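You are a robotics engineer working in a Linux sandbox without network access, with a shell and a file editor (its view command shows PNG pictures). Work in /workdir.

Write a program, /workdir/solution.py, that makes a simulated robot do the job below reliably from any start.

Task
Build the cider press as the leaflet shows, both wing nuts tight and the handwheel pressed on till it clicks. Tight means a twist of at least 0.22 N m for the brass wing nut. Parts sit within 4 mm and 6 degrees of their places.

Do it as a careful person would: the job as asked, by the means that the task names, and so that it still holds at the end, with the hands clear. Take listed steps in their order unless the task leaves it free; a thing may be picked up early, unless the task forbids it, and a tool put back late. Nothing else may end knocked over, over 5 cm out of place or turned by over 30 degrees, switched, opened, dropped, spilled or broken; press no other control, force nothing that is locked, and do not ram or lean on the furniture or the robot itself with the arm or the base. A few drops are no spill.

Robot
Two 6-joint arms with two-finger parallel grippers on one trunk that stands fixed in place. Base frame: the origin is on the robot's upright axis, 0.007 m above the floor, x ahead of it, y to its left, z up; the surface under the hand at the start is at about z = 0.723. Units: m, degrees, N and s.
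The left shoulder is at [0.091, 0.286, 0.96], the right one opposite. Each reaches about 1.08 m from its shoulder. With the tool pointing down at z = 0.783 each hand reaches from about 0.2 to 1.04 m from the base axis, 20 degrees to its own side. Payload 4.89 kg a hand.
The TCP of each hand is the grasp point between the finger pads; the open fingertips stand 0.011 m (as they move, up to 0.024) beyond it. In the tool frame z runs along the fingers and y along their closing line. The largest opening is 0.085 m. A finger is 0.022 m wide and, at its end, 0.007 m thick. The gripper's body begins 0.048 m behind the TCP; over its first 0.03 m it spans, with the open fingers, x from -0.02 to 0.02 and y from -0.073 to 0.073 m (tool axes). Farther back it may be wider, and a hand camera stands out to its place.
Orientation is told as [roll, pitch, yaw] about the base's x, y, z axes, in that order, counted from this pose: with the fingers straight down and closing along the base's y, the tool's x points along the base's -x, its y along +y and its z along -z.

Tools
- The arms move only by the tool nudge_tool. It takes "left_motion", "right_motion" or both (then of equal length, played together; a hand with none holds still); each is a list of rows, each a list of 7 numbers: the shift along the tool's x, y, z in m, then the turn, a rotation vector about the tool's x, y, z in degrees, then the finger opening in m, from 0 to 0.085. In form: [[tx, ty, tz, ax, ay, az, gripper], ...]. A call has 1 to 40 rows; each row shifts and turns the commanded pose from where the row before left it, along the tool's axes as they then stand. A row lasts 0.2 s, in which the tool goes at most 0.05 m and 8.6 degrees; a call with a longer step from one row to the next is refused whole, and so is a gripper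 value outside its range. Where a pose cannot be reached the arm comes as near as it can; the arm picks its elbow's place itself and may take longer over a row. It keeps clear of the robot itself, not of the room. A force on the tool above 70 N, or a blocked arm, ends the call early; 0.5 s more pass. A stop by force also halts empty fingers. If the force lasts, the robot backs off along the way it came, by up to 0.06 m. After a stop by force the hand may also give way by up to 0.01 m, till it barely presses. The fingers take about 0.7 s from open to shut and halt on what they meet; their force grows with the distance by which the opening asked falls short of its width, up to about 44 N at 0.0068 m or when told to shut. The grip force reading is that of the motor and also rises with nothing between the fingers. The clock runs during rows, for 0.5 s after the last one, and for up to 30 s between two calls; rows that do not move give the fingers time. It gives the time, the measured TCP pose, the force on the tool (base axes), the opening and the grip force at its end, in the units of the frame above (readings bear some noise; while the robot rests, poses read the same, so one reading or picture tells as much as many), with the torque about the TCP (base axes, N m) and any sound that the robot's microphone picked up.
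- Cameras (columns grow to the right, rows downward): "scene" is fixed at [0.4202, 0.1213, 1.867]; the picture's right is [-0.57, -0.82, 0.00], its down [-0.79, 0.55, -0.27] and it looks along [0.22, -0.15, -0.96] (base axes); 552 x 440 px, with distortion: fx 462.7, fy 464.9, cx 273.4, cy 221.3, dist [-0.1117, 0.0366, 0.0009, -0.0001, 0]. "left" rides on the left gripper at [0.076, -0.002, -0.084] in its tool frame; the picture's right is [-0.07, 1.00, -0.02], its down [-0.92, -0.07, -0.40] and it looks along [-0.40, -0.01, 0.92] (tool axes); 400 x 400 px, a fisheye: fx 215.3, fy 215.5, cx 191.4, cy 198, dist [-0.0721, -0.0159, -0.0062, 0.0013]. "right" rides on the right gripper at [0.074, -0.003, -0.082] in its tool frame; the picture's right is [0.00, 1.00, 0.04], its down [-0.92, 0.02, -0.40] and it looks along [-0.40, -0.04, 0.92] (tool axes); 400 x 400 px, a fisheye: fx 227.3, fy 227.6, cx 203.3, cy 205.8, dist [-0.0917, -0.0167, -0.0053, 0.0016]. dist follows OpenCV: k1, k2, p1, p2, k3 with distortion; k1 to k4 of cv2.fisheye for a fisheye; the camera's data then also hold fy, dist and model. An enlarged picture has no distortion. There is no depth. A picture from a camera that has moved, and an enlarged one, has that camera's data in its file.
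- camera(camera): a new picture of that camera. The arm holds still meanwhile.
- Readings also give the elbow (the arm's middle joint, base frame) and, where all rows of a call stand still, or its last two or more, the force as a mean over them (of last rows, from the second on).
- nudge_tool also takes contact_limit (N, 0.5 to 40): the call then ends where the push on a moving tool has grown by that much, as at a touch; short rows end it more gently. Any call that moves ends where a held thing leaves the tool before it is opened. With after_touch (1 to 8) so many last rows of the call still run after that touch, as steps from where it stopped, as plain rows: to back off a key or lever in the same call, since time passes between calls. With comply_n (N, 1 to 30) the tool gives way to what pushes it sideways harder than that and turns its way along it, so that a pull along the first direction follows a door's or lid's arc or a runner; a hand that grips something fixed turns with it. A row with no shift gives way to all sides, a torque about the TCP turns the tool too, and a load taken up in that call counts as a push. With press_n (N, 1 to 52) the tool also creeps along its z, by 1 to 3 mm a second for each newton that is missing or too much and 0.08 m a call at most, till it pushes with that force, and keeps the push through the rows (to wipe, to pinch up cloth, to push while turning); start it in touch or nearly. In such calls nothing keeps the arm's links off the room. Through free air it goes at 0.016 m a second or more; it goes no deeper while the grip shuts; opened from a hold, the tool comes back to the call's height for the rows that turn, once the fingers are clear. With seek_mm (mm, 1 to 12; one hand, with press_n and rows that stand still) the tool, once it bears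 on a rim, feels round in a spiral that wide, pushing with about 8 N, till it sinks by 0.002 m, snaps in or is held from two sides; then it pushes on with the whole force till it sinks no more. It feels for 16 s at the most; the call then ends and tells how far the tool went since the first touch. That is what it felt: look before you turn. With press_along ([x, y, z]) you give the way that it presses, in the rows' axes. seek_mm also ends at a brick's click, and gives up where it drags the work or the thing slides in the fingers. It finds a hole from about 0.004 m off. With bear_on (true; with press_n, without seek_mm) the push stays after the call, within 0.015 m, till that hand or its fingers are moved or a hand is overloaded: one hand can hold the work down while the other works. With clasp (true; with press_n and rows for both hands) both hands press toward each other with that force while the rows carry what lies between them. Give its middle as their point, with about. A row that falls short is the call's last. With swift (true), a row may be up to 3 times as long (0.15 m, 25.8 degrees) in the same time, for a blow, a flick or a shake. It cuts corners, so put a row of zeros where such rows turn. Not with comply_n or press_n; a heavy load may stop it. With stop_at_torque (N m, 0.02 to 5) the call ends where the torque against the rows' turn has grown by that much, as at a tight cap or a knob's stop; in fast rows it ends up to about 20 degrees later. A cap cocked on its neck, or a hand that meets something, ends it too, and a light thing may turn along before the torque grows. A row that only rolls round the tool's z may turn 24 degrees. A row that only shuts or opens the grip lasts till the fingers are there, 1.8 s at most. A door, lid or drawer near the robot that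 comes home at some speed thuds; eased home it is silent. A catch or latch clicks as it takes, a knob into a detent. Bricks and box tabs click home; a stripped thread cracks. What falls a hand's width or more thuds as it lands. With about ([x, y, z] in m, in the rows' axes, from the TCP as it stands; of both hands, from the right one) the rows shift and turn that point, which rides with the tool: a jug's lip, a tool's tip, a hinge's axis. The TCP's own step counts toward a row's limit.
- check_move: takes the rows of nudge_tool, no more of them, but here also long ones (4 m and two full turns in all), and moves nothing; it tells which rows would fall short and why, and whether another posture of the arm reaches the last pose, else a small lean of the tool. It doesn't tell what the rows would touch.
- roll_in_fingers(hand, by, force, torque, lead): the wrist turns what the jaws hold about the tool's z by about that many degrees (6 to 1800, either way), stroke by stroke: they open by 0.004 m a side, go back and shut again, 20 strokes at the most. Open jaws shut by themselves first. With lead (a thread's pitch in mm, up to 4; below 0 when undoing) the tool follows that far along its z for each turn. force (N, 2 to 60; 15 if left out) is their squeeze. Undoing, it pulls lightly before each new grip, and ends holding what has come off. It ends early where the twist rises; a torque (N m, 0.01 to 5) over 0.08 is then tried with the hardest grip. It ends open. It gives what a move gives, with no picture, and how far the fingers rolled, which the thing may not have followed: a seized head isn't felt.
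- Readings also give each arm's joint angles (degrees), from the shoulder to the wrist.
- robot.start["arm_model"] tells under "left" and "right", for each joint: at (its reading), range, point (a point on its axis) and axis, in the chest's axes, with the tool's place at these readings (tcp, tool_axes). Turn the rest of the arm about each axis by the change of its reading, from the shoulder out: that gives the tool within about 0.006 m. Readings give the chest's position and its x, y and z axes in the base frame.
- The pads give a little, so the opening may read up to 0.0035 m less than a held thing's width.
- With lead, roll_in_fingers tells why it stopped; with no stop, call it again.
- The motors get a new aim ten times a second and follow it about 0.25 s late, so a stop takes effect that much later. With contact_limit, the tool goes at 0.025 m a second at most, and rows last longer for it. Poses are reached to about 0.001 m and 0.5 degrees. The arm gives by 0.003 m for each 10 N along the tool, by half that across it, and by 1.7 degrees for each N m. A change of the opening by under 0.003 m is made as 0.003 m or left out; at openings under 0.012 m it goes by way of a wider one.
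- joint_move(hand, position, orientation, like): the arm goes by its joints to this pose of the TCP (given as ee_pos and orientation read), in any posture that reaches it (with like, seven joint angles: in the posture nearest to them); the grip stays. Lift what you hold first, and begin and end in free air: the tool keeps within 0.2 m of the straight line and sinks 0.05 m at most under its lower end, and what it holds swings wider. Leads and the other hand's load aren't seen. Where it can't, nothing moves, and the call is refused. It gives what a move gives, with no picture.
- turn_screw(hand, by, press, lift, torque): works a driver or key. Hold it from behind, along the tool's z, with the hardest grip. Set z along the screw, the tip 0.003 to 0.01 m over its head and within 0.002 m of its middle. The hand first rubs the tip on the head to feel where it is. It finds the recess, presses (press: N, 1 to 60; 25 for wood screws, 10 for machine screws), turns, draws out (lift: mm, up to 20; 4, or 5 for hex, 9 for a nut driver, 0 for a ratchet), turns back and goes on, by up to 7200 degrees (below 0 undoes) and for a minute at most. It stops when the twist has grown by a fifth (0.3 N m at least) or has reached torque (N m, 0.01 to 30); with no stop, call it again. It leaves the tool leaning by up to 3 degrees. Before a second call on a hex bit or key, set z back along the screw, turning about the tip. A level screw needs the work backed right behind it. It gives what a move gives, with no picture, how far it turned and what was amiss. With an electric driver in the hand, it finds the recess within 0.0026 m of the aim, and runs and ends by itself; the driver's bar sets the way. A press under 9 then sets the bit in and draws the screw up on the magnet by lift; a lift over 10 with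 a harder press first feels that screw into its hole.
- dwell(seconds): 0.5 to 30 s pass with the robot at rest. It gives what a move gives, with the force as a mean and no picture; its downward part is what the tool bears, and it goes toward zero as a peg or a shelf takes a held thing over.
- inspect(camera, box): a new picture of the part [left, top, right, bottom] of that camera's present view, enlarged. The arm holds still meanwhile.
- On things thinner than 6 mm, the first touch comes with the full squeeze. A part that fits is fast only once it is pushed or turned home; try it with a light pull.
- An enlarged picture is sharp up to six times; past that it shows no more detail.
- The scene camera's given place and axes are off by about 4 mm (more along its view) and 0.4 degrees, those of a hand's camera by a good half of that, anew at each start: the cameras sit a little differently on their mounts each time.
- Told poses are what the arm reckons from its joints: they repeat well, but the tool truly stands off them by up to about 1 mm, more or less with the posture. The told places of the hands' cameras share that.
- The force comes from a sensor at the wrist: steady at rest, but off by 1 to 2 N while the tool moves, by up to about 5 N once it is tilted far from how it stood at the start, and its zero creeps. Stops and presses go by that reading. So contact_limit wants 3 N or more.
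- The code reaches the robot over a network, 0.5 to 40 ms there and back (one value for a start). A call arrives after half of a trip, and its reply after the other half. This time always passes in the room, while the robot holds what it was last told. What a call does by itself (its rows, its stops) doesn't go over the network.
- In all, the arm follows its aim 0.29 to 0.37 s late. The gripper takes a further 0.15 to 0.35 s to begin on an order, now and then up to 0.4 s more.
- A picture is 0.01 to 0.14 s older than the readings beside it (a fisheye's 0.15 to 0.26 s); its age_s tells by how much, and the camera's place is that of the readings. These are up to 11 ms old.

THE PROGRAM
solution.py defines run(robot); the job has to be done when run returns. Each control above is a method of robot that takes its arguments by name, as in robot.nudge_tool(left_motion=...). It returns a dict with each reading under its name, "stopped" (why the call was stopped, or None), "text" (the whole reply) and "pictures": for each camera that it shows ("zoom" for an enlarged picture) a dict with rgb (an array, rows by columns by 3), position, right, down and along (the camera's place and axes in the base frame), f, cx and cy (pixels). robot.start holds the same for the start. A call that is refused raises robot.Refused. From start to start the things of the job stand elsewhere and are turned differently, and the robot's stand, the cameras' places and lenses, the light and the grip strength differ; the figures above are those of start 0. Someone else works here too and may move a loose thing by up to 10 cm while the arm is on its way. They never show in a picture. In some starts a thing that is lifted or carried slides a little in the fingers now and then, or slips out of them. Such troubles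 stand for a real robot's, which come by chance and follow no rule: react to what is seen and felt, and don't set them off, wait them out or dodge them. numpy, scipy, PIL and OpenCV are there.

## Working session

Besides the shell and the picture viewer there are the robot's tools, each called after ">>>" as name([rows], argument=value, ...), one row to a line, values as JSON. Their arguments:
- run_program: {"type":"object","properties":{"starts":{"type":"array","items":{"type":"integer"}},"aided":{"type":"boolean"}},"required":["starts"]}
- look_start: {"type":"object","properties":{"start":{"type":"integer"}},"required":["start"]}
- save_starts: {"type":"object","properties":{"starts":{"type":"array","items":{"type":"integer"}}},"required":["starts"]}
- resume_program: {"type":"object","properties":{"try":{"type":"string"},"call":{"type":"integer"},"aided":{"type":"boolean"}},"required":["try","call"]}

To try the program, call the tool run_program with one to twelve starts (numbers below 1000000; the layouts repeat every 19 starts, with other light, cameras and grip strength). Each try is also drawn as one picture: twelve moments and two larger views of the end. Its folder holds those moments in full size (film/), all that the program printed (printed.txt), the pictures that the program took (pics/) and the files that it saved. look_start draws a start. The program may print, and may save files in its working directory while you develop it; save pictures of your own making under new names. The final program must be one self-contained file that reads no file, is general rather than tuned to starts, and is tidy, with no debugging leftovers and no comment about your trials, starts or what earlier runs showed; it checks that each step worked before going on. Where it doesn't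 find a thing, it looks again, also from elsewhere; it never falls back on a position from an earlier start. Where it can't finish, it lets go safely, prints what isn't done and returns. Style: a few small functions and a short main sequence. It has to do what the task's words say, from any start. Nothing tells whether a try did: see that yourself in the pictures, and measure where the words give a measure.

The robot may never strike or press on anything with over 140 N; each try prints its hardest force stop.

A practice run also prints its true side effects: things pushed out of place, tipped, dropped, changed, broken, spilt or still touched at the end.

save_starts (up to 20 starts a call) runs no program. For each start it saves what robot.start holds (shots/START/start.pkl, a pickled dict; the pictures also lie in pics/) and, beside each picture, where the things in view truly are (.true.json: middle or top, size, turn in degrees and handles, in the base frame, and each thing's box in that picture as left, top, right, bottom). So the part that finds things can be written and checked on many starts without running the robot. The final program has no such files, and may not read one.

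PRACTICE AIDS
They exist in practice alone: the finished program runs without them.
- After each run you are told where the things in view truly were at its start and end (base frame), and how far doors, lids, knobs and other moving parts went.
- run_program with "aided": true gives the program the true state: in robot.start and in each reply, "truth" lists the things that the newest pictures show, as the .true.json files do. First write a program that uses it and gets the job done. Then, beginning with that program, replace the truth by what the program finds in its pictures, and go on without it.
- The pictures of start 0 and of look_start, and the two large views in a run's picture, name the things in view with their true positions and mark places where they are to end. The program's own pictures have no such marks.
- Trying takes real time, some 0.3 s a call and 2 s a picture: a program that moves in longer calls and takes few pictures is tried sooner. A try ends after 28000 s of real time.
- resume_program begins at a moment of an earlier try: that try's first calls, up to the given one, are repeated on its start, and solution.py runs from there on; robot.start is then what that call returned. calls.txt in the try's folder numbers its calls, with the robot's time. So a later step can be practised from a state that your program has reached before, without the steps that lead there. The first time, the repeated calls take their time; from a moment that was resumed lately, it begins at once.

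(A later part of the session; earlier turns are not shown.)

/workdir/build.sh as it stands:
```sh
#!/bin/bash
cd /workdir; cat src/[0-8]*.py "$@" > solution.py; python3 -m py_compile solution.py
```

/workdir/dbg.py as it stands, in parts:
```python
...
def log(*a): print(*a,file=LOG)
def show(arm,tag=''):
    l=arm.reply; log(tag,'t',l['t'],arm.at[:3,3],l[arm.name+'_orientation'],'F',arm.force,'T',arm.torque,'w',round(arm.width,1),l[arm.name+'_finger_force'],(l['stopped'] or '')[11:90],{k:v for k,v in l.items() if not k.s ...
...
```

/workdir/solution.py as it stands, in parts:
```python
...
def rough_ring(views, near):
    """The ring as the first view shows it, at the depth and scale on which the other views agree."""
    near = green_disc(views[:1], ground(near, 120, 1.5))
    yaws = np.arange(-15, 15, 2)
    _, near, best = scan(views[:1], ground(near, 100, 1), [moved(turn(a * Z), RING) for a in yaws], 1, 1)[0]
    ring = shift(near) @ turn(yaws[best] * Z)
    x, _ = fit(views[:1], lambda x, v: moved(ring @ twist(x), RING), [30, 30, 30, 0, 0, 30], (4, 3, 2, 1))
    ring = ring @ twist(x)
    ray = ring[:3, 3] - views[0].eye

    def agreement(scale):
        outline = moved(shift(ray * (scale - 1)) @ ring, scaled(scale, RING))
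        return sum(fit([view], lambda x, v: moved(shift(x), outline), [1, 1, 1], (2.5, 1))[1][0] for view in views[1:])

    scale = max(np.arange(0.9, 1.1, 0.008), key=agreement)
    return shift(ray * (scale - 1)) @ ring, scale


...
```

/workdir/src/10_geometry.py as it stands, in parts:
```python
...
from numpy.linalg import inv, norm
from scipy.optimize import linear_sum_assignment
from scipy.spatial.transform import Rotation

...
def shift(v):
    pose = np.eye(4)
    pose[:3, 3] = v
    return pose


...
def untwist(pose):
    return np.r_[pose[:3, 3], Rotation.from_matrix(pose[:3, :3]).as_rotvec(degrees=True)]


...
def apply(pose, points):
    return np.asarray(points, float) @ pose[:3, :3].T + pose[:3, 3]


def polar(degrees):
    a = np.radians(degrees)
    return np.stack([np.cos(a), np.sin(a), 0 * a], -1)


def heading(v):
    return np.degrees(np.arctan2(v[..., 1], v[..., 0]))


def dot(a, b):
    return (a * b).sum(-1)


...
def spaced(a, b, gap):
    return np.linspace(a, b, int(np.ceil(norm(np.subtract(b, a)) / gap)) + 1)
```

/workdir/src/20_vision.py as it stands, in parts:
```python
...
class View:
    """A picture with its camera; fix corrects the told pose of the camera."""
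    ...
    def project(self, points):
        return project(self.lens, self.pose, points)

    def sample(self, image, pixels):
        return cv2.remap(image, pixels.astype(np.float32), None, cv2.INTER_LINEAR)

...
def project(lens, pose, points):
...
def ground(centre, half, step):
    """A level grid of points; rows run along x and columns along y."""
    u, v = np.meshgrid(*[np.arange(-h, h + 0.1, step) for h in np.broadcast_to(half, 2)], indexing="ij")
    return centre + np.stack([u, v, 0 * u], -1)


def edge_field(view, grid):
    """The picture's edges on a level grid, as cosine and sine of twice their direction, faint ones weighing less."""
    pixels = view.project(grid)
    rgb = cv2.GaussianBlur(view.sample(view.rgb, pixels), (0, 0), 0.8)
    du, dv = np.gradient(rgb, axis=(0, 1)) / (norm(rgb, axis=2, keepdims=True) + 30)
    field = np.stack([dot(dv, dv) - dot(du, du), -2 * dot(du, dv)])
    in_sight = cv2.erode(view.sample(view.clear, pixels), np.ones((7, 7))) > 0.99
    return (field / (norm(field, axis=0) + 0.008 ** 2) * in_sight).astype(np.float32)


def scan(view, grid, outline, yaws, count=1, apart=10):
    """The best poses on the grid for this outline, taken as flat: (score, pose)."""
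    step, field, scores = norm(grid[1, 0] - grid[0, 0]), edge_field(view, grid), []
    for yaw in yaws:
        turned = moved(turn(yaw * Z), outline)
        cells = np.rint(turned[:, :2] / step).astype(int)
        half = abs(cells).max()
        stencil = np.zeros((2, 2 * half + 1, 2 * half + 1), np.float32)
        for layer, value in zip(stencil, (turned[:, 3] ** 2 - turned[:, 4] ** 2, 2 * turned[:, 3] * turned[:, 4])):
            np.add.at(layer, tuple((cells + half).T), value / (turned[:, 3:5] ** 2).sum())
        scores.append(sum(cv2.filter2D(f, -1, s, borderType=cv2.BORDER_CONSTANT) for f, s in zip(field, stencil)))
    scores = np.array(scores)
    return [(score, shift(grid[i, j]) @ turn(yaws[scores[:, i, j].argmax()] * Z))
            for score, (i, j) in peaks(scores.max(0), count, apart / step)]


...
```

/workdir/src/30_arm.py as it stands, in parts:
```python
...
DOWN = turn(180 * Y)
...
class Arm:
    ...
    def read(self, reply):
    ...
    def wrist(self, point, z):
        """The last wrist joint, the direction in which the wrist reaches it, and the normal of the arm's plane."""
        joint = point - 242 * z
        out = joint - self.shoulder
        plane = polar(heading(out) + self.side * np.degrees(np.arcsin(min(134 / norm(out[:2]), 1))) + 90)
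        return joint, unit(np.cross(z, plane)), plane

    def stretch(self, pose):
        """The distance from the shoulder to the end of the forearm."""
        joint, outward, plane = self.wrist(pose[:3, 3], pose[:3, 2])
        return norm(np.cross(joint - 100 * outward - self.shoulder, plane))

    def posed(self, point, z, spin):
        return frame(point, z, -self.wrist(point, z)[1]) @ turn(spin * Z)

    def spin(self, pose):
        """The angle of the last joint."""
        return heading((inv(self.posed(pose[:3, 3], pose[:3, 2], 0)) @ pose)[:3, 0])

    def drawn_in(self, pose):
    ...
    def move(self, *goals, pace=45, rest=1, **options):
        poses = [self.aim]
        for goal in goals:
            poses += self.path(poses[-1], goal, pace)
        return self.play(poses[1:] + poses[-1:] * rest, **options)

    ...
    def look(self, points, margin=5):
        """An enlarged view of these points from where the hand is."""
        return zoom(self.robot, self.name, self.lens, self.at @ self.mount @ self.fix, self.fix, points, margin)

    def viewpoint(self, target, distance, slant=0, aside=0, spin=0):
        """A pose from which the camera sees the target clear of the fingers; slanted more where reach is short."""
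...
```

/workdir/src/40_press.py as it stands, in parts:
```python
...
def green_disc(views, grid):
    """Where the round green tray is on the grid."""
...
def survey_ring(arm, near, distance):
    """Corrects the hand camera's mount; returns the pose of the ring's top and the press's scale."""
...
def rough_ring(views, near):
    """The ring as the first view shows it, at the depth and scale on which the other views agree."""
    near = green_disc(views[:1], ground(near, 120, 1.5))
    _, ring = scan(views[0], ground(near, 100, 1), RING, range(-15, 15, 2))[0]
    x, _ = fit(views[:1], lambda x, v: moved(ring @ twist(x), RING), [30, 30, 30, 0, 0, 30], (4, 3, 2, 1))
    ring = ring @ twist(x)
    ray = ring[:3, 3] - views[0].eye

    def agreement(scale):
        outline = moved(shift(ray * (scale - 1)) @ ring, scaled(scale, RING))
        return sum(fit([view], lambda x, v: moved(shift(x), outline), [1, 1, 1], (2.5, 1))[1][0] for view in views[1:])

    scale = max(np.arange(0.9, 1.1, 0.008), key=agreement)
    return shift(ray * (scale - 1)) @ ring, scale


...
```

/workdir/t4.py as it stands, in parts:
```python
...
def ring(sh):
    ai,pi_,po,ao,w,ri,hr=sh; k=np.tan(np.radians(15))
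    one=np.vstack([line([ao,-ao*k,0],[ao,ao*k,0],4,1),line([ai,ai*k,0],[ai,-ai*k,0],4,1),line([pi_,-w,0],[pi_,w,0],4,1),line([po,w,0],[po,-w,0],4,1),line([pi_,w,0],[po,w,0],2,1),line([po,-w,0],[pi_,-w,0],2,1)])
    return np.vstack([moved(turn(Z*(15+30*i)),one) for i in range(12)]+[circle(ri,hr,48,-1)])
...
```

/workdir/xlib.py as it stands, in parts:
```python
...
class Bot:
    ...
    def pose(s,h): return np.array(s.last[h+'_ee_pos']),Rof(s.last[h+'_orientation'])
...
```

View /workdir/v/m.png

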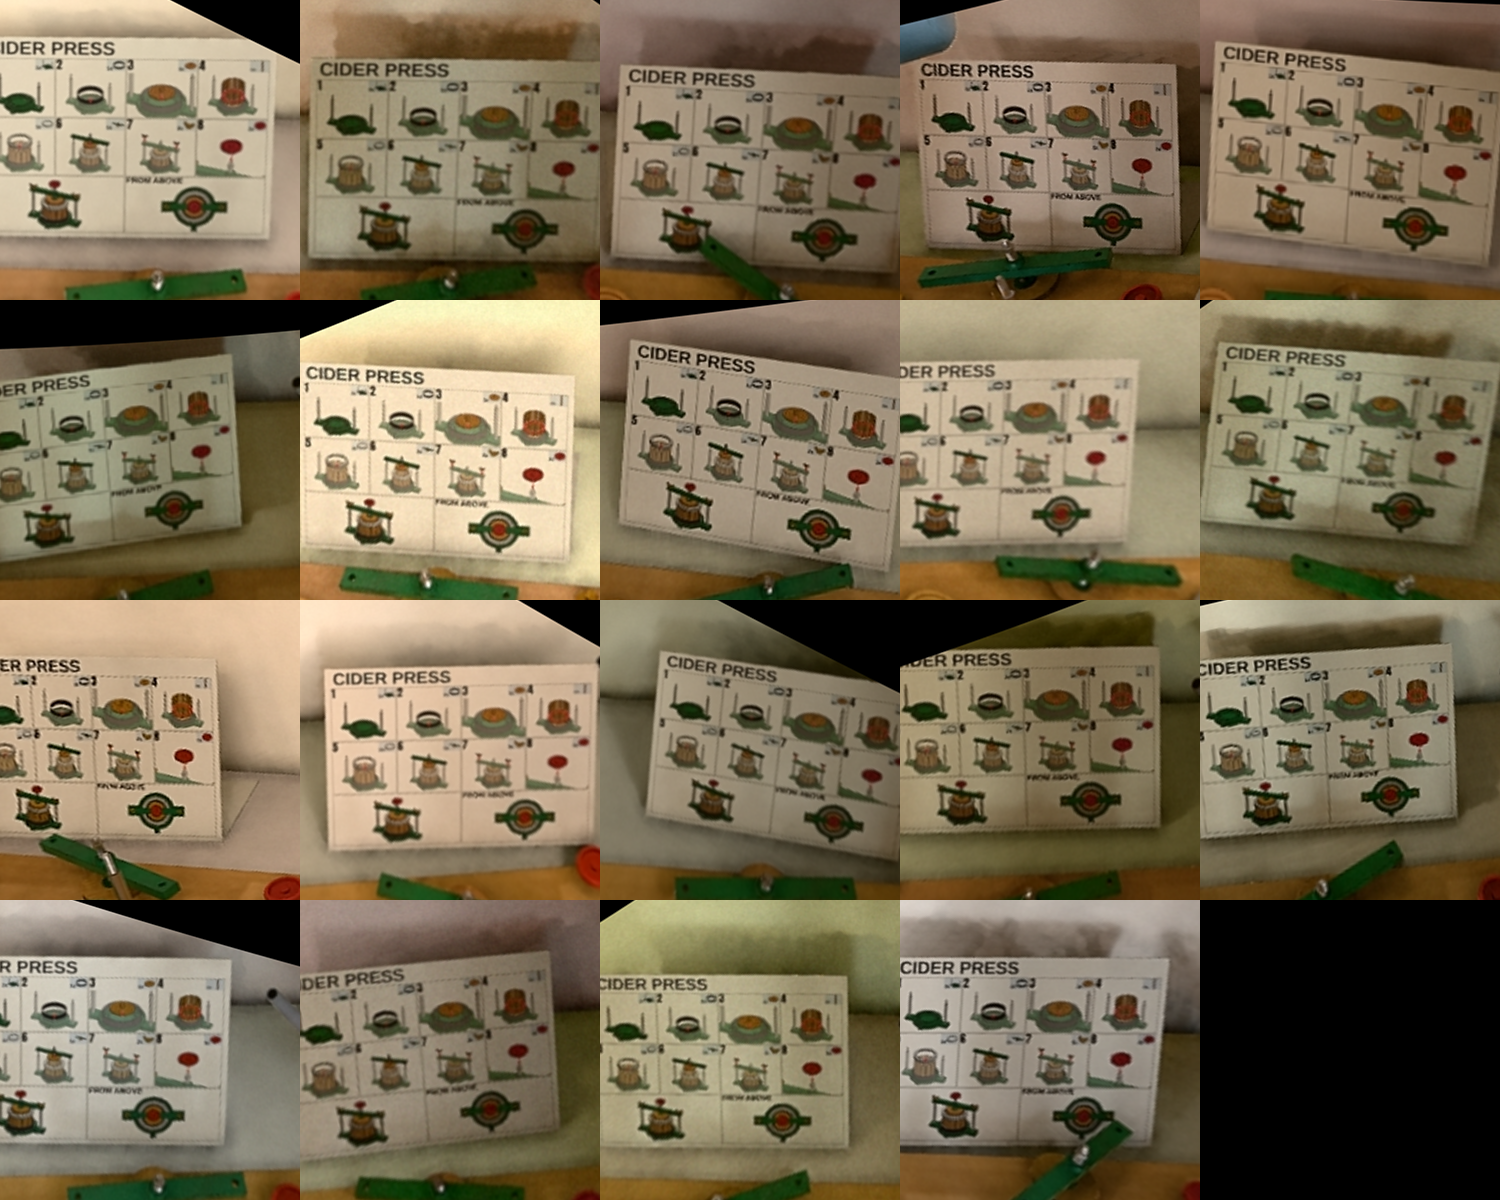

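```bash
cd /workdir && printf 'runs\nshots\nv\npics\nstart0\n__pycache__\n*.pkl\n' > .gitignore && git add -A >/dev/null && git commit -qm "exploration" && python3 - <<'E'
import re
def sub(f,a,b):
    s=open(f).read(); assert a in s,(f,a); open(f,'w').write(s.replace(a,b))
sub('src/10_geometry.py','from scipy.optimize import linear_sum_assignment\n','')
sub('src/30_arm.py','''        plane = polar(heading(out) + self.side * np.degrees(np.arcsin(min(134 / norm(out[:2]), 1))) + 90)
''','''        askew = np.degrees(np.arcsin(np.minimum(134 / norm(out[..., :2], axis=-1), 1)))
        plane = polar(heading(out) + self.side * askew + 90)
''')
sub('src/30_arm.py','''        joint, outward, plane = self.wrist(pose[:3, 3], pose[:3, 2])
        return norm(np.cross(joint - 100 * outward - self.shoulder, plane))
''','''        joint, outward, plane = self.wrist(pose[..., :3, 3], pose[..., :3, 2])
        return norm(np.cross(joint - 100 * outward - self.shoulder, plane), axis=-1)

    def bones(self, pose):
        """Points along the middle of the wrist and of the forearm's end."""
        joint, outward, plane = self.wrist(pose[:3, 3], pose[:3, 2])
        bend = joint - 100 * outward
        forearm = bend - plane * dot(bend - self.shoulder, plane)
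        chain = [apply(pose, -150 * Z), joint, bend, forearm, forearm + 0.25 * (self.shoulder + 200 * Z - forearm)]
        return np.vstack([spaced(a, b, 30) for a, b in zip(chain, chain[1:])])
''')
sub('src/30_arm.py','''        return heading((inv(self.posed(pose[:3, 3], pose[:3, 2], 0)) @ pose)[:3, 0])
''','''        outward = self.wrist(pose[..., :3, 3], pose[..., :3, 2])[1]
        return np.degrees(np.arctan2(dot(outward, pose[..., :3, 1]), -dot(outward, pose[..., :3, 0])))
''')
sub('src/20_vision.py','''def edge_field(view, grid):
    """The picture's edges on a level grid, as cosine and sine of twice their direction, faint ones weighing less."""
    pixels = view.project(grid)
    rgb = cv2.GaussianBlur(view.sample(view.rgb, pixels), (0, 0), 0.8)
    du, dv = np.gradient(rgb, axis=(0, 1)) / (norm(rgb, axis=2, keepdims=True) + 30)
    field = np.stack([dot(dv, dv) - dot(du, du), -2 * dot(du, dv)])
    in_sight = cv2.erode(view.sample(view.clear, pixels), np.ones((7, 7))) > 0.99
    return (field / (norm(field, axis=0) + 0.008 ** 2) * in_sight).astype(np.float32)


def scan(view, grid,''','''def edge_field(views, grid):
    """The pictures' edges on a level grid, as cosine and sine of twice their direction, faint ones weighing less."""
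    total, count = 0, 0
    for view in views:
        pixels = view.project(grid)
        rgb = cv2.GaussianBlur(view.sample(view.rgb, pixels), (0, 0), 0.8)
        du, dv = np.gradient(rgb, axis=(0, 1)) / (norm(rgb, axis=2, keepdims=True) + 30)
        field = np.stack([dot(dv, dv) - dot(du, du), -2 * dot(du, dv)])
        in_sight = cv2.erode(view.sample(view.clear, pixels), np.ones((7, 7))) > 0.99
        total, count = total + field / (norm(field, axis=0) + 0.008 ** 2) * in_sight, count + in_sight
    return (total / np.maximum(count, 2)).astype(np.float32)


def scan(views, grid,''')
sub('src/20_vision.py','edge_field(view, grid), []','edge_field(views, grid), []')
sub('src/40_press.py','scan(views[0], ground','scan(views[:1], ground')
E
cat > sub.py <<'E'
def sub(f,a,b):
    f='/workdir/'+f; s=open(f).read(); assert s.count(a)==1,(f,s.count(a),a); open(f,'w').write(s.replace(a,b))
E
cat > e8.py <<'E'
def run(robot):
    arms=[Arm(robot,n) for n in ('left','right')]
    park=lambda a:a.move(shift([520,a.side*480,1100])@DOWN)
    for a in arms: park(a)
    near=green_disc([View(p) for p in robot.start['pictures'].values()],ground(np.array([800,50,778]),[300,500],3))
    for a in arms:
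        a.ring,a.scale=survey_ring(a,near,360); log(untwist(a.ring),a.scale,untwist(a.fix)); park(a)
    B=a.ring@shift(-37*a.scale*Z)
    tiles=[apply(B,[x,y,0]) for y in (-440,-230,0,230,440) for x in (-60,140)]
    for a in arms:
        for c in tiles:
            if a is not min(arms,key=lambda b:norm(b.shoulder-c)): continue
            for aside in (13,-13):
                a.move(a.viewpoint(c,430,8,aside,-heading(c-a.shoulder)),rest=2); show(a)
                v=a.look(np.vstack([ground(c,[115,125],10).reshape(-1,3),ground(c+100*Z,[80,100],10).reshape(-1,3)])); log(v.n,v.rgb.shape,v.lens['f'],v.eye-c)
        park(a)
    pickle.dump(([(a.ring,a.scale) for a in arms],robot.camera(camera='scene')['truth']),open('cal.pkl','wb'))
E
./build.sh dbg.py e8.py
```

```text
bash: git: command not found
```

>>> run_program(starts=[1,2,3,4,6,9,10,13,18,26], aided=true)

```text
start 1: the program ran to its end; ended at 87 s after 67 calls; force stops 0; side effects: none; picture: runs/017_start1/film.png
truly, at the start (base frame, m): drain plate middle [0.909, 0.45, 0.748], turned 53.0 degrees; black foot hoop middle [0.8, 0.584, 0.752], turned -47.0 degrees; steel top hoop middle [0.882, -0.18, 0.743], turned 95.0 degrees; screw beam middle [0.939, 0.197, 0.78], turned 98.0 degrees; oak stave middle [0.712, 0.373, 0.786], turned 89.0 degrees; oak stave middle [0.73, 0.423, 0.786], turned 97.0 degrees; oak stave middle [0.713, 0.489, 0.786], turned 89.0 degrees; oak stave middle [0.752, 0.376, 0.786], turned 80.0 degrees; oak stave middle [0.77, 0.43, 0.786], turned 89.0 degrees; oak stave middle [0.745, 0.487, 0.786], turned 72.0 degrees; oak stave middle [0.706, -0.022, 0.786], turned -93.0 degrees; oak stave middle [0.706, -0.08, 0.786], turned 89.0 degrees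; oak stave middle [0.705, -0.138, 0.786], turned 90.0 degrees; oak stave middle [0.771, 0.006, 0.786], turned 71.0 degrees; oak stave middle [0.742, -0.071, 0.786], turned 102.0 degrees; oak stave middle [0.74, -0.146, 0.786], turned 78.0 degrees
truly, at the end (base frame, m): drain plate middle [0.909, 0.45, 0.748], turned 53.0 degrees; black foot hoop middle [0.8, 0.584, 0.752], turned -47.0 degrees; steel top hoop middle [0.882, -0.18, 0.743], turned 95.0 degrees; screw beam middle [0.939, 0.197, 0.78], turned 98.0 degrees; oak stave middle [0.712, 0.373, 0.786], turned 89.0 degrees; oak stave middle [0.73, 0.423, 0.786], turned 97.0 degrees; oak stave middle [0.713, 0.489, 0.786], turned 89.0 degrees; oak stave middle [0.752, 0.376, 0.786], turned 80.0 degrees; oak stave middle [0.77, 0.43, 0.786], turned 89.0 degrees; oak stave middle [0.745, 0.487, 0.786], turned 72.0 degrees; oak stave middle [0.706, -0.022, 0.786], turned -93.0 degrees; oak stave middle [0.706, -0.08, 0.786], turned 89.0 degrees; oak stave middle [0.705, -0.138, 0.786], turned 90.0 degrees; oak stave middle [0.771, 0.006, 0.786], turned 71.0 degrees; oak stave middle [0.742, -0.071, 0.786], turned 102.0 degrees; oak stave middle [0.74, -0.146, 0.786], turned 78.0 degrees

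start 2: the program ran to its end; ended at 90 s after 67 calls; force stops 0; side effects: none; picture: runs/017_start2/film.png
truly, at the start (base frame, m): drain plate middle [0.953, 0.299, 0.76], turned -19.0 degrees; black foot hoop middle [0.975, 0.492, 0.761], turned -54.0 degrees; steel top hoop middle [0.947, -0.233, 0.755], turned 35.0 degrees; screw beam middle [0.963, 0.056, 0.791], turned 49.0 degrees; oak stave middle [0.761, 0.263, 0.797], turned -93.0 degrees; oak stave middle [0.743, 0.326, 0.797], turned -107.0 degrees; oak stave middle [0.77, 0.386, 0.797], turned -92.0 degrees; oak stave middle [0.801, 0.255, 0.797], turned 85.0 degrees; oak stave middle [0.799, 0.326, 0.797], turned 84.0 degrees; oak stave middle [0.811, 0.393, 0.797], turned 84.0 degrees; oak stave middle [0.731, -0.134, 0.797], turned 86.0 degrees; oak stave middle [0.728, -0.175, 0.797], turned -97.0 degrees; oak stave middle [0.718, -0.257, 0.797], turned 99.0 degrees; oak stave middle [0.788, -0.123, 0.797], turned 86.0 degrees; oak stave middle [0.757, -0.171, 0.797], turned 96.0 degrees; oak stave middle [0.779, -0.235, 0.797], turned 86.0 degrees
truly, at the end (base frame, m): drain plate middle [0.953, 0.299, 0.76], turned -19.0 degrees; black foot hoop middle [0.975, 0.492, 0.761], turned -54.0 degrees; steel top hoop middle [0.947, -0.233, 0.755], turned 35.0 degrees; screw beam middle [0.963, 0.056, 0.791], turned 49.0 degrees; oak stave middle [0.761, 0.263, 0.797], turned -93.0 degrees; oak stave middle [0.743, 0.326, 0.797], turned -107.0 degrees; oak stave middle [0.77, 0.386, 0.797], turned -92.0 degrees; oak stave middle [0.801, 0.255, 0.797], turned 85.0 degrees; oak stave middle [0.799, 0.326, 0.797], turned 84.0 degrees; oak stave middle [0.811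, 0.393, 0.797], turned 84.0 degrees; oak stave middle [0.731, -0.134, 0.797], turned 86.0 degrees; oak stave middle [0.728, -0.175, 0.797], turned -97.0 degrees; oak stave middle [0.718, -0.257, 0.797], turned 99.0 degrees; oak stave middle [0.788, -0.123, 0.797], turned 86.0 degrees; oak stave middle [0.757, -0.171, 0.797], turned 96.0 degrees; oak stave middle [0.779, -0.235, 0.797], turned 86.0 degrees

start 3: the program ran to its end; ended at 88 s after 67 calls; force stops 0; side effects: none; picture: runs/017_start3/film.png
truly, at the start (base frame, m): drain plate middle [0.848, 0.276, 0.746], turned 165.0 degrees; black foot hoop middle [0.907, 0.444, 0.75], turned 121.0 degrees; steel top hoop middle [0.869, -0.239, 0.742], turned -21.0 degrees; screw beam middle [0.904, 0.081, 0.778], turned 99.0 degrees; oak stave middle [0.7, 0.277, 0.783], turned 85.0 degrees; oak stave middle [0.704, 0.324, 0.783], turned 87.0 degrees; oak stave middle [0.726, 0.382, 0.783], turned 87.0 degrees; oak stave middle [0.738, 0.278, 0.783], turned 76.0 degrees; oak stave middle [0.762, 0.328, 0.783], turned 87.0 degrees; oak stave middle [0.749, 0.385, 0.783], turned 94.0 degrees; oak stave middle [0.666, -0.102, 0.783], turned 86.0 degrees; oak stave middle [0.638, -0.161, 0.783], turned 82.0 degrees; oak stave middle [0.636, -0.244, 0.783], turned 81.0 degrees; oak stave middle [0.705, -0.117, 0.783], turned 87.0 degrees; oak stave middle [0.698, -0.158, 0.783], turned 97.0 degrees; oak stave middle [0.694, -0.221, 0.783], turned -91.0 degrees
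truly, at the end (base frame, m): drain plate middle [0.848, 0.276, 0.746], turned 165.0 degrees; black foot hoop middle [0.907, 0.444, 0.75], turned 121.0 degrees; steel top hoop middle [0.869, -0.239, 0.742], turned -21.0 degrees; screw beam middle [0.904, 0.081, 0.778], turned 99.0 degrees; oak stave middle [0.7, 0.277, 0.783], turned 85.0 degrees; oak stave middle [0.704, 0.324, 0.783], turned 87.0 degrees; oak stave middle [0.726, 0.382, 0.783], turned 87.0 degrees; oak stave middle [0.738, 0.278, 0.783], turned 76.0 degrees; oak stave middle [0.762, 0.328, 0.783], turned 87.0 degrees; oak stave middle [0.749, 0.385, 0.783], turned 94.0 degrees; oak stave middle [0.666, -0.102, 0.783], turned 86.0 degrees; oak stave middle [0.638, -0.161, 0.783], turned 82.0 degrees; oak stave middle [0.636, -0.244, 0.783], turned 81.0 degrees; oak stave middle [0.705, -0.117, 0.783], turned 87.0 degrees; oak stave middle [0.698, -0.158, 0.783], turned 97.0 degrees; oak stave middle [0.694, -0.221, 0.783], turned -91.0 degrees

start 4: the program ran to its end; ended at 88 s after 67 calls; force stops 0; side effects: none; picture: runs/017_start4/film.png
truly, at the start (base frame, m): drain plate middle [0.936, 0.233, 0.762], turned 140.0 degrees; black foot hoop middle [0.976, 0.469, 0.762], turned -113.0 degrees; steel top hoop middle [0.869, -0.407, 0.757], turned -43.0 degrees; screw beam middle [0.941, 0.028, 0.794], turned 86.0 degrees; oak stave middle [0.751, 0.244, 0.8], turned 84.0 degrees; oak stave middle [0.74, 0.295, 0.8], turned 86.0 degrees; oak stave middle [0.763, 0.35, 0.8], turned 84.0 degrees; oak stave middle [0.807, 0.201, 0.8], turned -85.0 degrees; oak stave middle [0.813, 0.274, 0.8], turned -94.0 degrees; oak stave middle [0.798, 0.353, 0.8],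 turned 80.0 degrees; oak stave middle [0.685, -0.165, 0.8], turned 103.0 degrees; oak stave middle [0.704, -0.216, 0.8], turned 84.0 degrees; oak stave middle [0.681, -0.267, 0.8], turned 83.0 degrees; oak stave middle [0.767, -0.164, 0.8], turned 85.0 degrees; oak stave middle [0.761, -0.221, 0.8], turned 84.0 degrees; oak stave middle [0.732, -0.291, 0.8], turned -93.0 degrees
truly, at the end (base frame, m): drain plate middle [0.936, 0.233, 0.762], turned 140.0 degrees; black foot hoop middle [0.976, 0.469, 0.762], turned -113.0 degrees; steel top hoop middle [0.869, -0.407, 0.757], turned -43.0 degrees; screw beam middle [0.941, 0.028, 0.794], turned 86.0 degrees; oak stave middle [0.751, 0.244, 0.8], turned 84.0 degrees; oak stave middle [0.74, 0.295, 0.8], turned 86.0 degrees; oak stave middle [0.763, 0.35, 0.8], turned 84.0 degrees; oak stave middle [0.807, 0.201, 0.8], turned -85.0 degrees; oak stave middle [0.813, 0.274, 0.8], turned -94.0 degrees; oak stave middle [0.798, 0.353, 0.8], turned 80.0 degrees; oak stave middle [0.685, -0.165, 0.8], turned 103.0 degrees; oak stave middle [0.704, -0.216, 0.8], turned 84.0 degrees; oak stave middle [0.681, -0.267, 0.8], turned 83.0 degrees; oak stave middle [0.767, -0.164, 0.8], turned 85.0 degrees; oak stave middle [0.761, -0.221, 0.8], turned 84.0 degrees; oak stave middle [0.732, -0.291, 0.8], turned -93.0 degrees

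start 6: the program ran to its end; ended at 86 s after 67 calls; force stops 0; side effects: none; picture: runs/017_start6/film.png
truly, at the start (base frame, m): drain plate middle [0.884, 0.163, 0.745], turned -151.0 degrees; black foot hoop middle [0.898, 0.368, 0.749], turned 127.0 degrees; steel top hoop middle [0.831, -0.464, 0.741], turned 74.0 degrees; screw beam middle [0.929, -0.031, 0.777], turned 84.0 degrees; oak stave middle [0.708, 0.132, 0.783], turned 85.0 degrees; oak stave middle [0.687, 0.214, 0.783], turned -86.0 degrees; oak stave middle [0.72, 0.275, 0.783], turned -97.0 degrees; oak stave middle [0.769, 0.154, 0.783], turned 86.0 degrees; oak stave middle [0.755, 0.2, 0.783], turned -93.0 degrees; oak stave middle [0.76, 0.292, 0.783], turned 97.0 degrees; oak stave middle [0.681, -0.237, 0.783], turned -91.0 degrees; oak stave middle [0.656, -0.276, 0.783], turned 85.0 degrees; oak stave middle [0.693, -0.344, 0.783], turned 84.0 degrees; oak stave middle [0.739, -0.241, 0.783], turned 86.0 degrees; oak stave middle [0.735, -0.299, 0.783], turned 86.0 degrees; oak stave middle [0.73, -0.357, 0.783], turned -96.0 degrees
truly, at the end (base frame, m): drain plate middle [0.884, 0.163, 0.745], turned -151.0 degrees; black foot hoop middle [0.898, 0.368, 0.749], turned 127.0 degrees; steel top hoop middle [0.831, -0.464, 0.741], turned 74.0 degrees; screw beam middle [0.929, -0.031, 0.777], turned 84.0 degrees; oak stave middle [0.708, 0.132, 0.783], turned 85.0 degrees; oak stave middle [0.687, 0.214, 0.783], turned -86.0 degrees; oak stave middle [0.72, 0.275, 0.783], turned -97.0 degrees; oak stave middle [0.769, 0.154, 0.783], turned 86.0 degrees; oak stave middle [0.755, 0.2, 0.783], turned -93.0 degrees; oak stave middle [0.76, 0.292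, 0.783], turned 97.0 degrees; oak stave middle [0.681, -0.237, 0.783], turned -91.0 degrees; oak stave middle [0.656, -0.276, 0.783], turned 85.0 degrees; oak stave middle [0.693, -0.344, 0.783], turned 84.0 degrees; oak stave middle [0.739, -0.241, 0.783], turned 86.0 degrees; oak stave middle [0.735, -0.299, 0.783], turned 86.0 degrees; oak stave middle [0.73, -0.357, 0.783], turned -96.0 degrees

start 9: the program ran to its end; ended at 89 s after 67 calls; force stops 0; side effects: none; picture: runs/017_start9/film.png
truly, at the start (base frame, m): drain plate middle [0.863, 0.278, 0.753], turned 119.0 degrees; black foot hoop middle [0.935, 0.454, 0.757], turned -21.0 degrees; steel top hoop middle [0.872, -0.335, 0.749], turned -41.0 degrees; screw beam middle [0.927, 0.058, 0.786], turned -109.0 degrees; oak stave middle [0.728, 0.286, 0.792], turned 84.0 degrees; oak stave middle [0.733, 0.33, 0.792], turned 84.0 degrees; oak stave middle [0.756, 0.393, 0.792], turned 85.0 degrees; oak stave middle [0.758, 0.274, 0.792], turned 72.0 degrees; oak stave middle [0.793, 0.338, 0.792], turned 84.0 degrees; oak stave middle [0.815, 0.393, 0.792], turned 85.0 degrees; oak stave middle [0.688, -0.115, 0.792], turned -92.0 degrees; oak stave middle [0.682, -0.174, 0.792], turned 84.0 degrees; oak stave middle [0.676, -0.232, 0.792], turned -93.0 degrees; oak stave middle [0.731, -0.109, 0.792], turned 82.0 degrees; oak stave middle [0.741, -0.18, 0.792], turned 81.0 degrees; oak stave middle [0.707, -0.242, 0.792], turned -81.0 degrees
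truly, at the end (base frame, m): drain plate middle [0.863, 0.278, 0.753], turned 119.0 degrees; black foot hoop middle [0.935, 0.454, 0.757], turned -21.0 degrees; steel top hoop middle [0.872, -0.335, 0.749], turned -41.0 degrees; screw beam middle [0.927, 0.058, 0.786], turned -109.0 degrees; oak stave middle [0.728, 0.286, 0.792], turned 84.0 degrees; oak stave middle [0.733, 0.33, 0.792], turned 84.0 degrees; oak stave middle [0.756, 0.393, 0.792], turned 85.0 degrees; oak stave middle [0.758, 0.274, 0.792], turned 72.0 degrees; oak stave middle [0.793, 0.338, 0.792], turned 84.0 degrees; oak stave middle [0.815, 0.393, 0.792], turned 85.0 degrees; oak stave middle [0.688, -0.115, 0.792], turned -92.0 degrees; oak stave middle [0.682, -0.174, 0.792], turned 84.0 degrees; oak stave middle [0.676, -0.232, 0.792], turned -93.0 degrees; oak stave middle [0.731, -0.109, 0.792], turned 82.0 degrees; oak stave middle [0.741, -0.18, 0.792], turned 81.0 degrees; oak stave middle [0.707, -0.242, 0.792], turned -81.0 degrees

start 10: the program ran to its end; ended at 89 s after 67 calls; force stops 0; side effects: none; picture: runs/017_start10/film.png
truly, at the start (base frame, m): drain plate middle [0.897, 0.167, 0.764], turned 54.0 degrees; black foot hoop middle [0.905, 0.365, 0.764], turned 79.0 degrees; steel top hoop middle [0.724, -0.497, 0.756], turned -134.0 degrees; screw beam middle [0.915, -0.052, 0.795], turned 64.0 degrees; oak stave middle [0.724, 0.138, 0.801], turned 84.0 degrees; oak stave middle [0.715, 0.219, 0.801], turned 81.0 degrees; oak stave middle [0.735, 0.251, 0.801], turned 81.0 degrees; oak stave middle [0.757, 0.134, 0.801], turned 75.0 degrees; oak stave middle [0.786, 0.189, 0.801], turned 84.0 degrees; oak stave middle [0.772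, 0.249, 0.801], turned 95.0 degrees; oak stave middle [0.685, -0.247, 0.801], turned 87.0 degrees; oak stave middle [0.679, -0.303, 0.801], turned 84.0 degrees; oak stave middle [0.656, -0.355, 0.801], turned 87.0 degrees; oak stave middle [0.741, -0.253, 0.801], turned 84.0 degrees; oak stave middle [0.753, -0.304, 0.801], turned 81.0 degrees; oak stave middle [0.729, -0.385, 0.801], turned -91.0 degrees
truly, at the end (base frame, m): drain plate middle [0.897, 0.167, 0.764], turned 54.0 degrees; black foot hoop middle [0.905, 0.365, 0.764], turned 79.0 degrees; steel top hoop middle [0.724, -0.497, 0.756], turned -134.0 degrees; screw beam middle [0.915, -0.052, 0.795], turned 64.0 degrees; oak stave middle [0.724, 0.138, 0.801], turned 84.0 degrees; oak stave middle [0.715, 0.219, 0.801], turned 81.0 degrees; oak stave middle [0.735, 0.251, 0.801], turned 81.0 degrees; oak stave middle [0.757, 0.134, 0.801], turned 75.0 degrees; oak stave middle [0.786, 0.189, 0.801], turned 84.0 degrees; oak stave middle [0.772, 0.249, 0.801], turned 95.0 degrees; oak stave middle [0.685, -0.247, 0.801], turned 87.0 degrees; oak stave middle [0.679, -0.303, 0.801], turned 84.0 degrees; oak stave middle [0.656, -0.355, 0.801], turned 87.0 degrees; oak stave middle [0.741, -0.253, 0.801], turned 84.0 degrees; oak stave middle [0.753, -0.304, 0.801], turned 81.0 degrees; oak stave middle [0.729, -0.385, 0.801], turned -91.0 degrees

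start 13: the program ran to its end; ended at 88 s after 67 calls; force stops 0; side effects: none; picture: runs/017_start13/film.png
truly, at the start (base frame, m): drain plate middle [0.807, 0.354, 0.752], turned 26.0 degrees; black foot hoop middle [0.783, 0.565, 0.753], turned -46.0 degrees; steel top hoop middle [0.846, -0.224, 0.747], turned 158.0 degrees; screw beam middle [0.879, 0.129, 0.784], turned 104.0 degrees; oak stave middle [0.634, 0.31, 0.79], turned 77.0 degrees; oak stave middle [0.654, 0.358, 0.79], turned 91.0 degrees; oak stave middle [0.626, 0.44, 0.79], turned 81.0 degrees; oak stave middle [0.714, 0.312, 0.79], turned -87.0 degrees; oak stave middle [0.711, 0.362, 0.79], turned 89.0 degrees; oak stave middle [0.708, 0.428, 0.79], turned 93.0 degrees; oak stave middle [0.69, -0.075, 0.79], turned 93.0 degrees; oak stave middle [0.677, -0.142, 0.79], turned 96.0 degrees; oak stave middle [0.659, -0.211, 0.79], turned 91.0 degrees; oak stave middle [0.711, -0.091, 0.79], turned -105.0 degrees; oak stave middle [0.734, -0.14, 0.79], turned 93.0 degrees; oak stave middle [0.736, -0.181, 0.79], turned -86.0 degrees
truly, at the end (base frame, m): drain plate middle [0.807, 0.354, 0.752], turned 26.0 degrees; black foot hoop middle [0.783, 0.565, 0.753], turned -46.0 degrees; steel top hoop middle [0.846, -0.224, 0.747], turned 158.0 degrees; screw beam middle [0.879, 0.129, 0.784], turned 104.0 degrees; oak stave middle [0.634, 0.31, 0.79], turned 77.0 degrees; oak stave middle [0.654, 0.358, 0.79], turned 91.0 degrees; oak stave middle [0.626, 0.44, 0.79], turned 81.0 degrees; oak stave middle [0.714, 0.312, 0.79], turned -87.0 degrees; oak stave middle [0.711, 0.362, 0.79], turned 89.0 degrees; oak stave middle [0.708, 0.428, 0.79], turned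 93.0 degrees; oak stave middle [0.69, -0.075, 0.79], turned 93.0 degrees; oak stave middle [0.677, -0.142, 0.79], turned 96.0 degrees; oak stave middle [0.659, -0.211, 0.79], turned 91.0 degrees; oak stave middle [0.711, -0.091, 0.79], turned -105.0 degrees; oak stave middle [0.734, -0.14, 0.79], turned 93.0 degrees; oak stave middle [0.736, -0.181, 0.79], turned -86.0 degrees

start 18: the program ran to its end; ended at 90 s after 67 calls; force stops 0; side effects: none; picture: runs/017_start18/film.png
truly, at the start (base frame, m): drain plate middle [0.904, 0.253, 0.756], turned 126.0 degrees; black foot hoop middle [0.993, 0.402, 0.756], turned -131.0 degrees; steel top hoop middle [0.913, -0.418, 0.751], turned -13.0 degrees; screw beam middle [0.986, -0.016, 0.788], turned -59.0 degrees; oak stave middle [0.74, 0.172, 0.794], turned 83.0 degrees; oak stave middle [0.77, 0.23, 0.794], turned -94.0 degrees; oak stave middle [0.789, 0.274, 0.794], turned 90.0 degrees; oak stave middle [0.807, 0.155, 0.794], turned 93.0 degrees; oak stave middle [0.844, 0.223, 0.794], turned 87.0 degrees; oak stave middle [0.83, 0.285, 0.794], turned 87.0 degrees; oak stave middle [0.733, -0.213, 0.794], turned 81.0 degrees; oak stave middle [0.748, -0.278, 0.794], turned 87.0 degrees; oak stave middle [0.745, -0.343, 0.794], turned -93.0 degrees; oak stave middle [0.808, -0.223, 0.794], turned 87.0 degrees; oak stave middle [0.805, -0.28, 0.794], turned 87.0 degrees; oak stave middle [0.803, -0.324, 0.794], turned 87.0 degrees
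truly, at the end (base frame, m): drain plate middle [0.904, 0.253, 0.756], turned 126.0 degrees; black foot hoop middle [0.993, 0.402, 0.756], turned -131.0 degrees; steel top hoop middle [0.913, -0.418, 0.751], turned -13.0 degrees; screw beam middle [0.986, -0.016, 0.788], turned -59.0 degrees; oak stave middle [0.74, 0.172, 0.794], turned 83.0 degrees; oak stave middle [0.77, 0.23, 0.794], turned -94.0 degrees; oak stave middle [0.789, 0.274, 0.794], turned 90.0 degrees; oak stave middle [0.807, 0.155, 0.794], turned 93.0 degrees; oak stave middle [0.844, 0.223, 0.794], turned 87.0 degrees; oak stave middle [0.83, 0.285, 0.794], turned 87.0 degrees; oak stave middle [0.733, -0.213, 0.794], turned 81.0 degrees; oak stave middle [0.748, -0.278, 0.794], turned 87.0 degrees; oak stave middle [0.745, -0.343, 0.794], turned -93.0 degrees; oak stave middle [0.808, -0.223, 0.794], turned 87.0 degrees; oak stave middle [0.805, -0.28, 0.794], turned 87.0 degrees; oak stave middle [0.803, -0.324, 0.794], turned 87.0 degrees

start 26: the program ran to its end; ended at 88 s after 67 calls; force stops 0; side effects: none; picture: runs/017_start26/film.png
truly, at the start (base frame, m): drain plate middle [0.975, 0.255, 0.764], turned -168.0 degrees; black foot hoop middle [1.002, 0.408, 0.767], turned -110.0 degrees; steel top hoop middle [0.941, -0.298, 0.759], turned -64.0 degrees; screw beam middle [1.014, 0.03, 0.794], turned -77.0 degrees; oak stave middle [0.811, 0.268, 0.8], turned 86.0 degrees; oak stave middle [0.815, 0.316, 0.8], turned 81.0 degrees; oak stave middle [0.804, 0.364, 0.8], turned 85.0 degrees; oak stave middle [0.858, 0.226, 0.8], turned 70.0 degrees; oak stave middle [0.871, 0.311, 0.8], turned -94.0 degrees; oak stave middle [0.87, 0.395,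 0.8], turned 82.0 degrees; oak stave middle [0.756, -0.102, 0.8], turned 83.0 degrees; oak stave middle [0.766, -0.178, 0.8], turned 84.0 degrees; oak stave middle [0.741, -0.232, 0.8], turned 73.0 degrees; oak stave middle [0.825, -0.149, 0.8], turned 85.0 degrees; oak stave middle [0.822, -0.183, 0.8], turned 84.0 degrees; oak stave middle [0.79, -0.237, 0.8], turned 97.0 degrees
truly, at the end (base frame, m): drain plate middle [0.975, 0.255, 0.764], turned -168.0 degrees; black foot hoop middle [1.002, 0.408, 0.767], turned -110.0 degrees; steel top hoop middle [0.941, -0.298, 0.759], turned -64.0 degrees; screw beam middle [1.014, 0.03, 0.794], turned -77.0 degrees; oak stave middle [0.811, 0.268, 0.8], turned 86.0 degrees; oak stave middle [0.815, 0.316, 0.8], turned 81.0 degrees; oak stave middle [0.804, 0.364, 0.8], turned 85.0 degrees; oak stave middle [0.858, 0.226, 0.8], turned 70.0 degrees; oak stave middle [0.871, 0.311, 0.8], turned -94.0 degrees; oak stave middle [0.87, 0.395, 0.8], turned 82.0 degrees; oak stave middle [0.756, -0.102, 0.8], turned 83.0 degrees; oak stave middle [0.766, -0.178, 0.8], turned 84.0 degrees; oak stave middle [0.741, -0.232, 0.8], turned 73.0 degrees; oak stave middle [0.825, -0.149, 0.8], turned 85.0 degrees; oak stave middle [0.822, -0.183, 0.8], turned 84.0 degrees; oak stave middle [0.79, -0.237, 0.8], turned 97.0 degrees
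```

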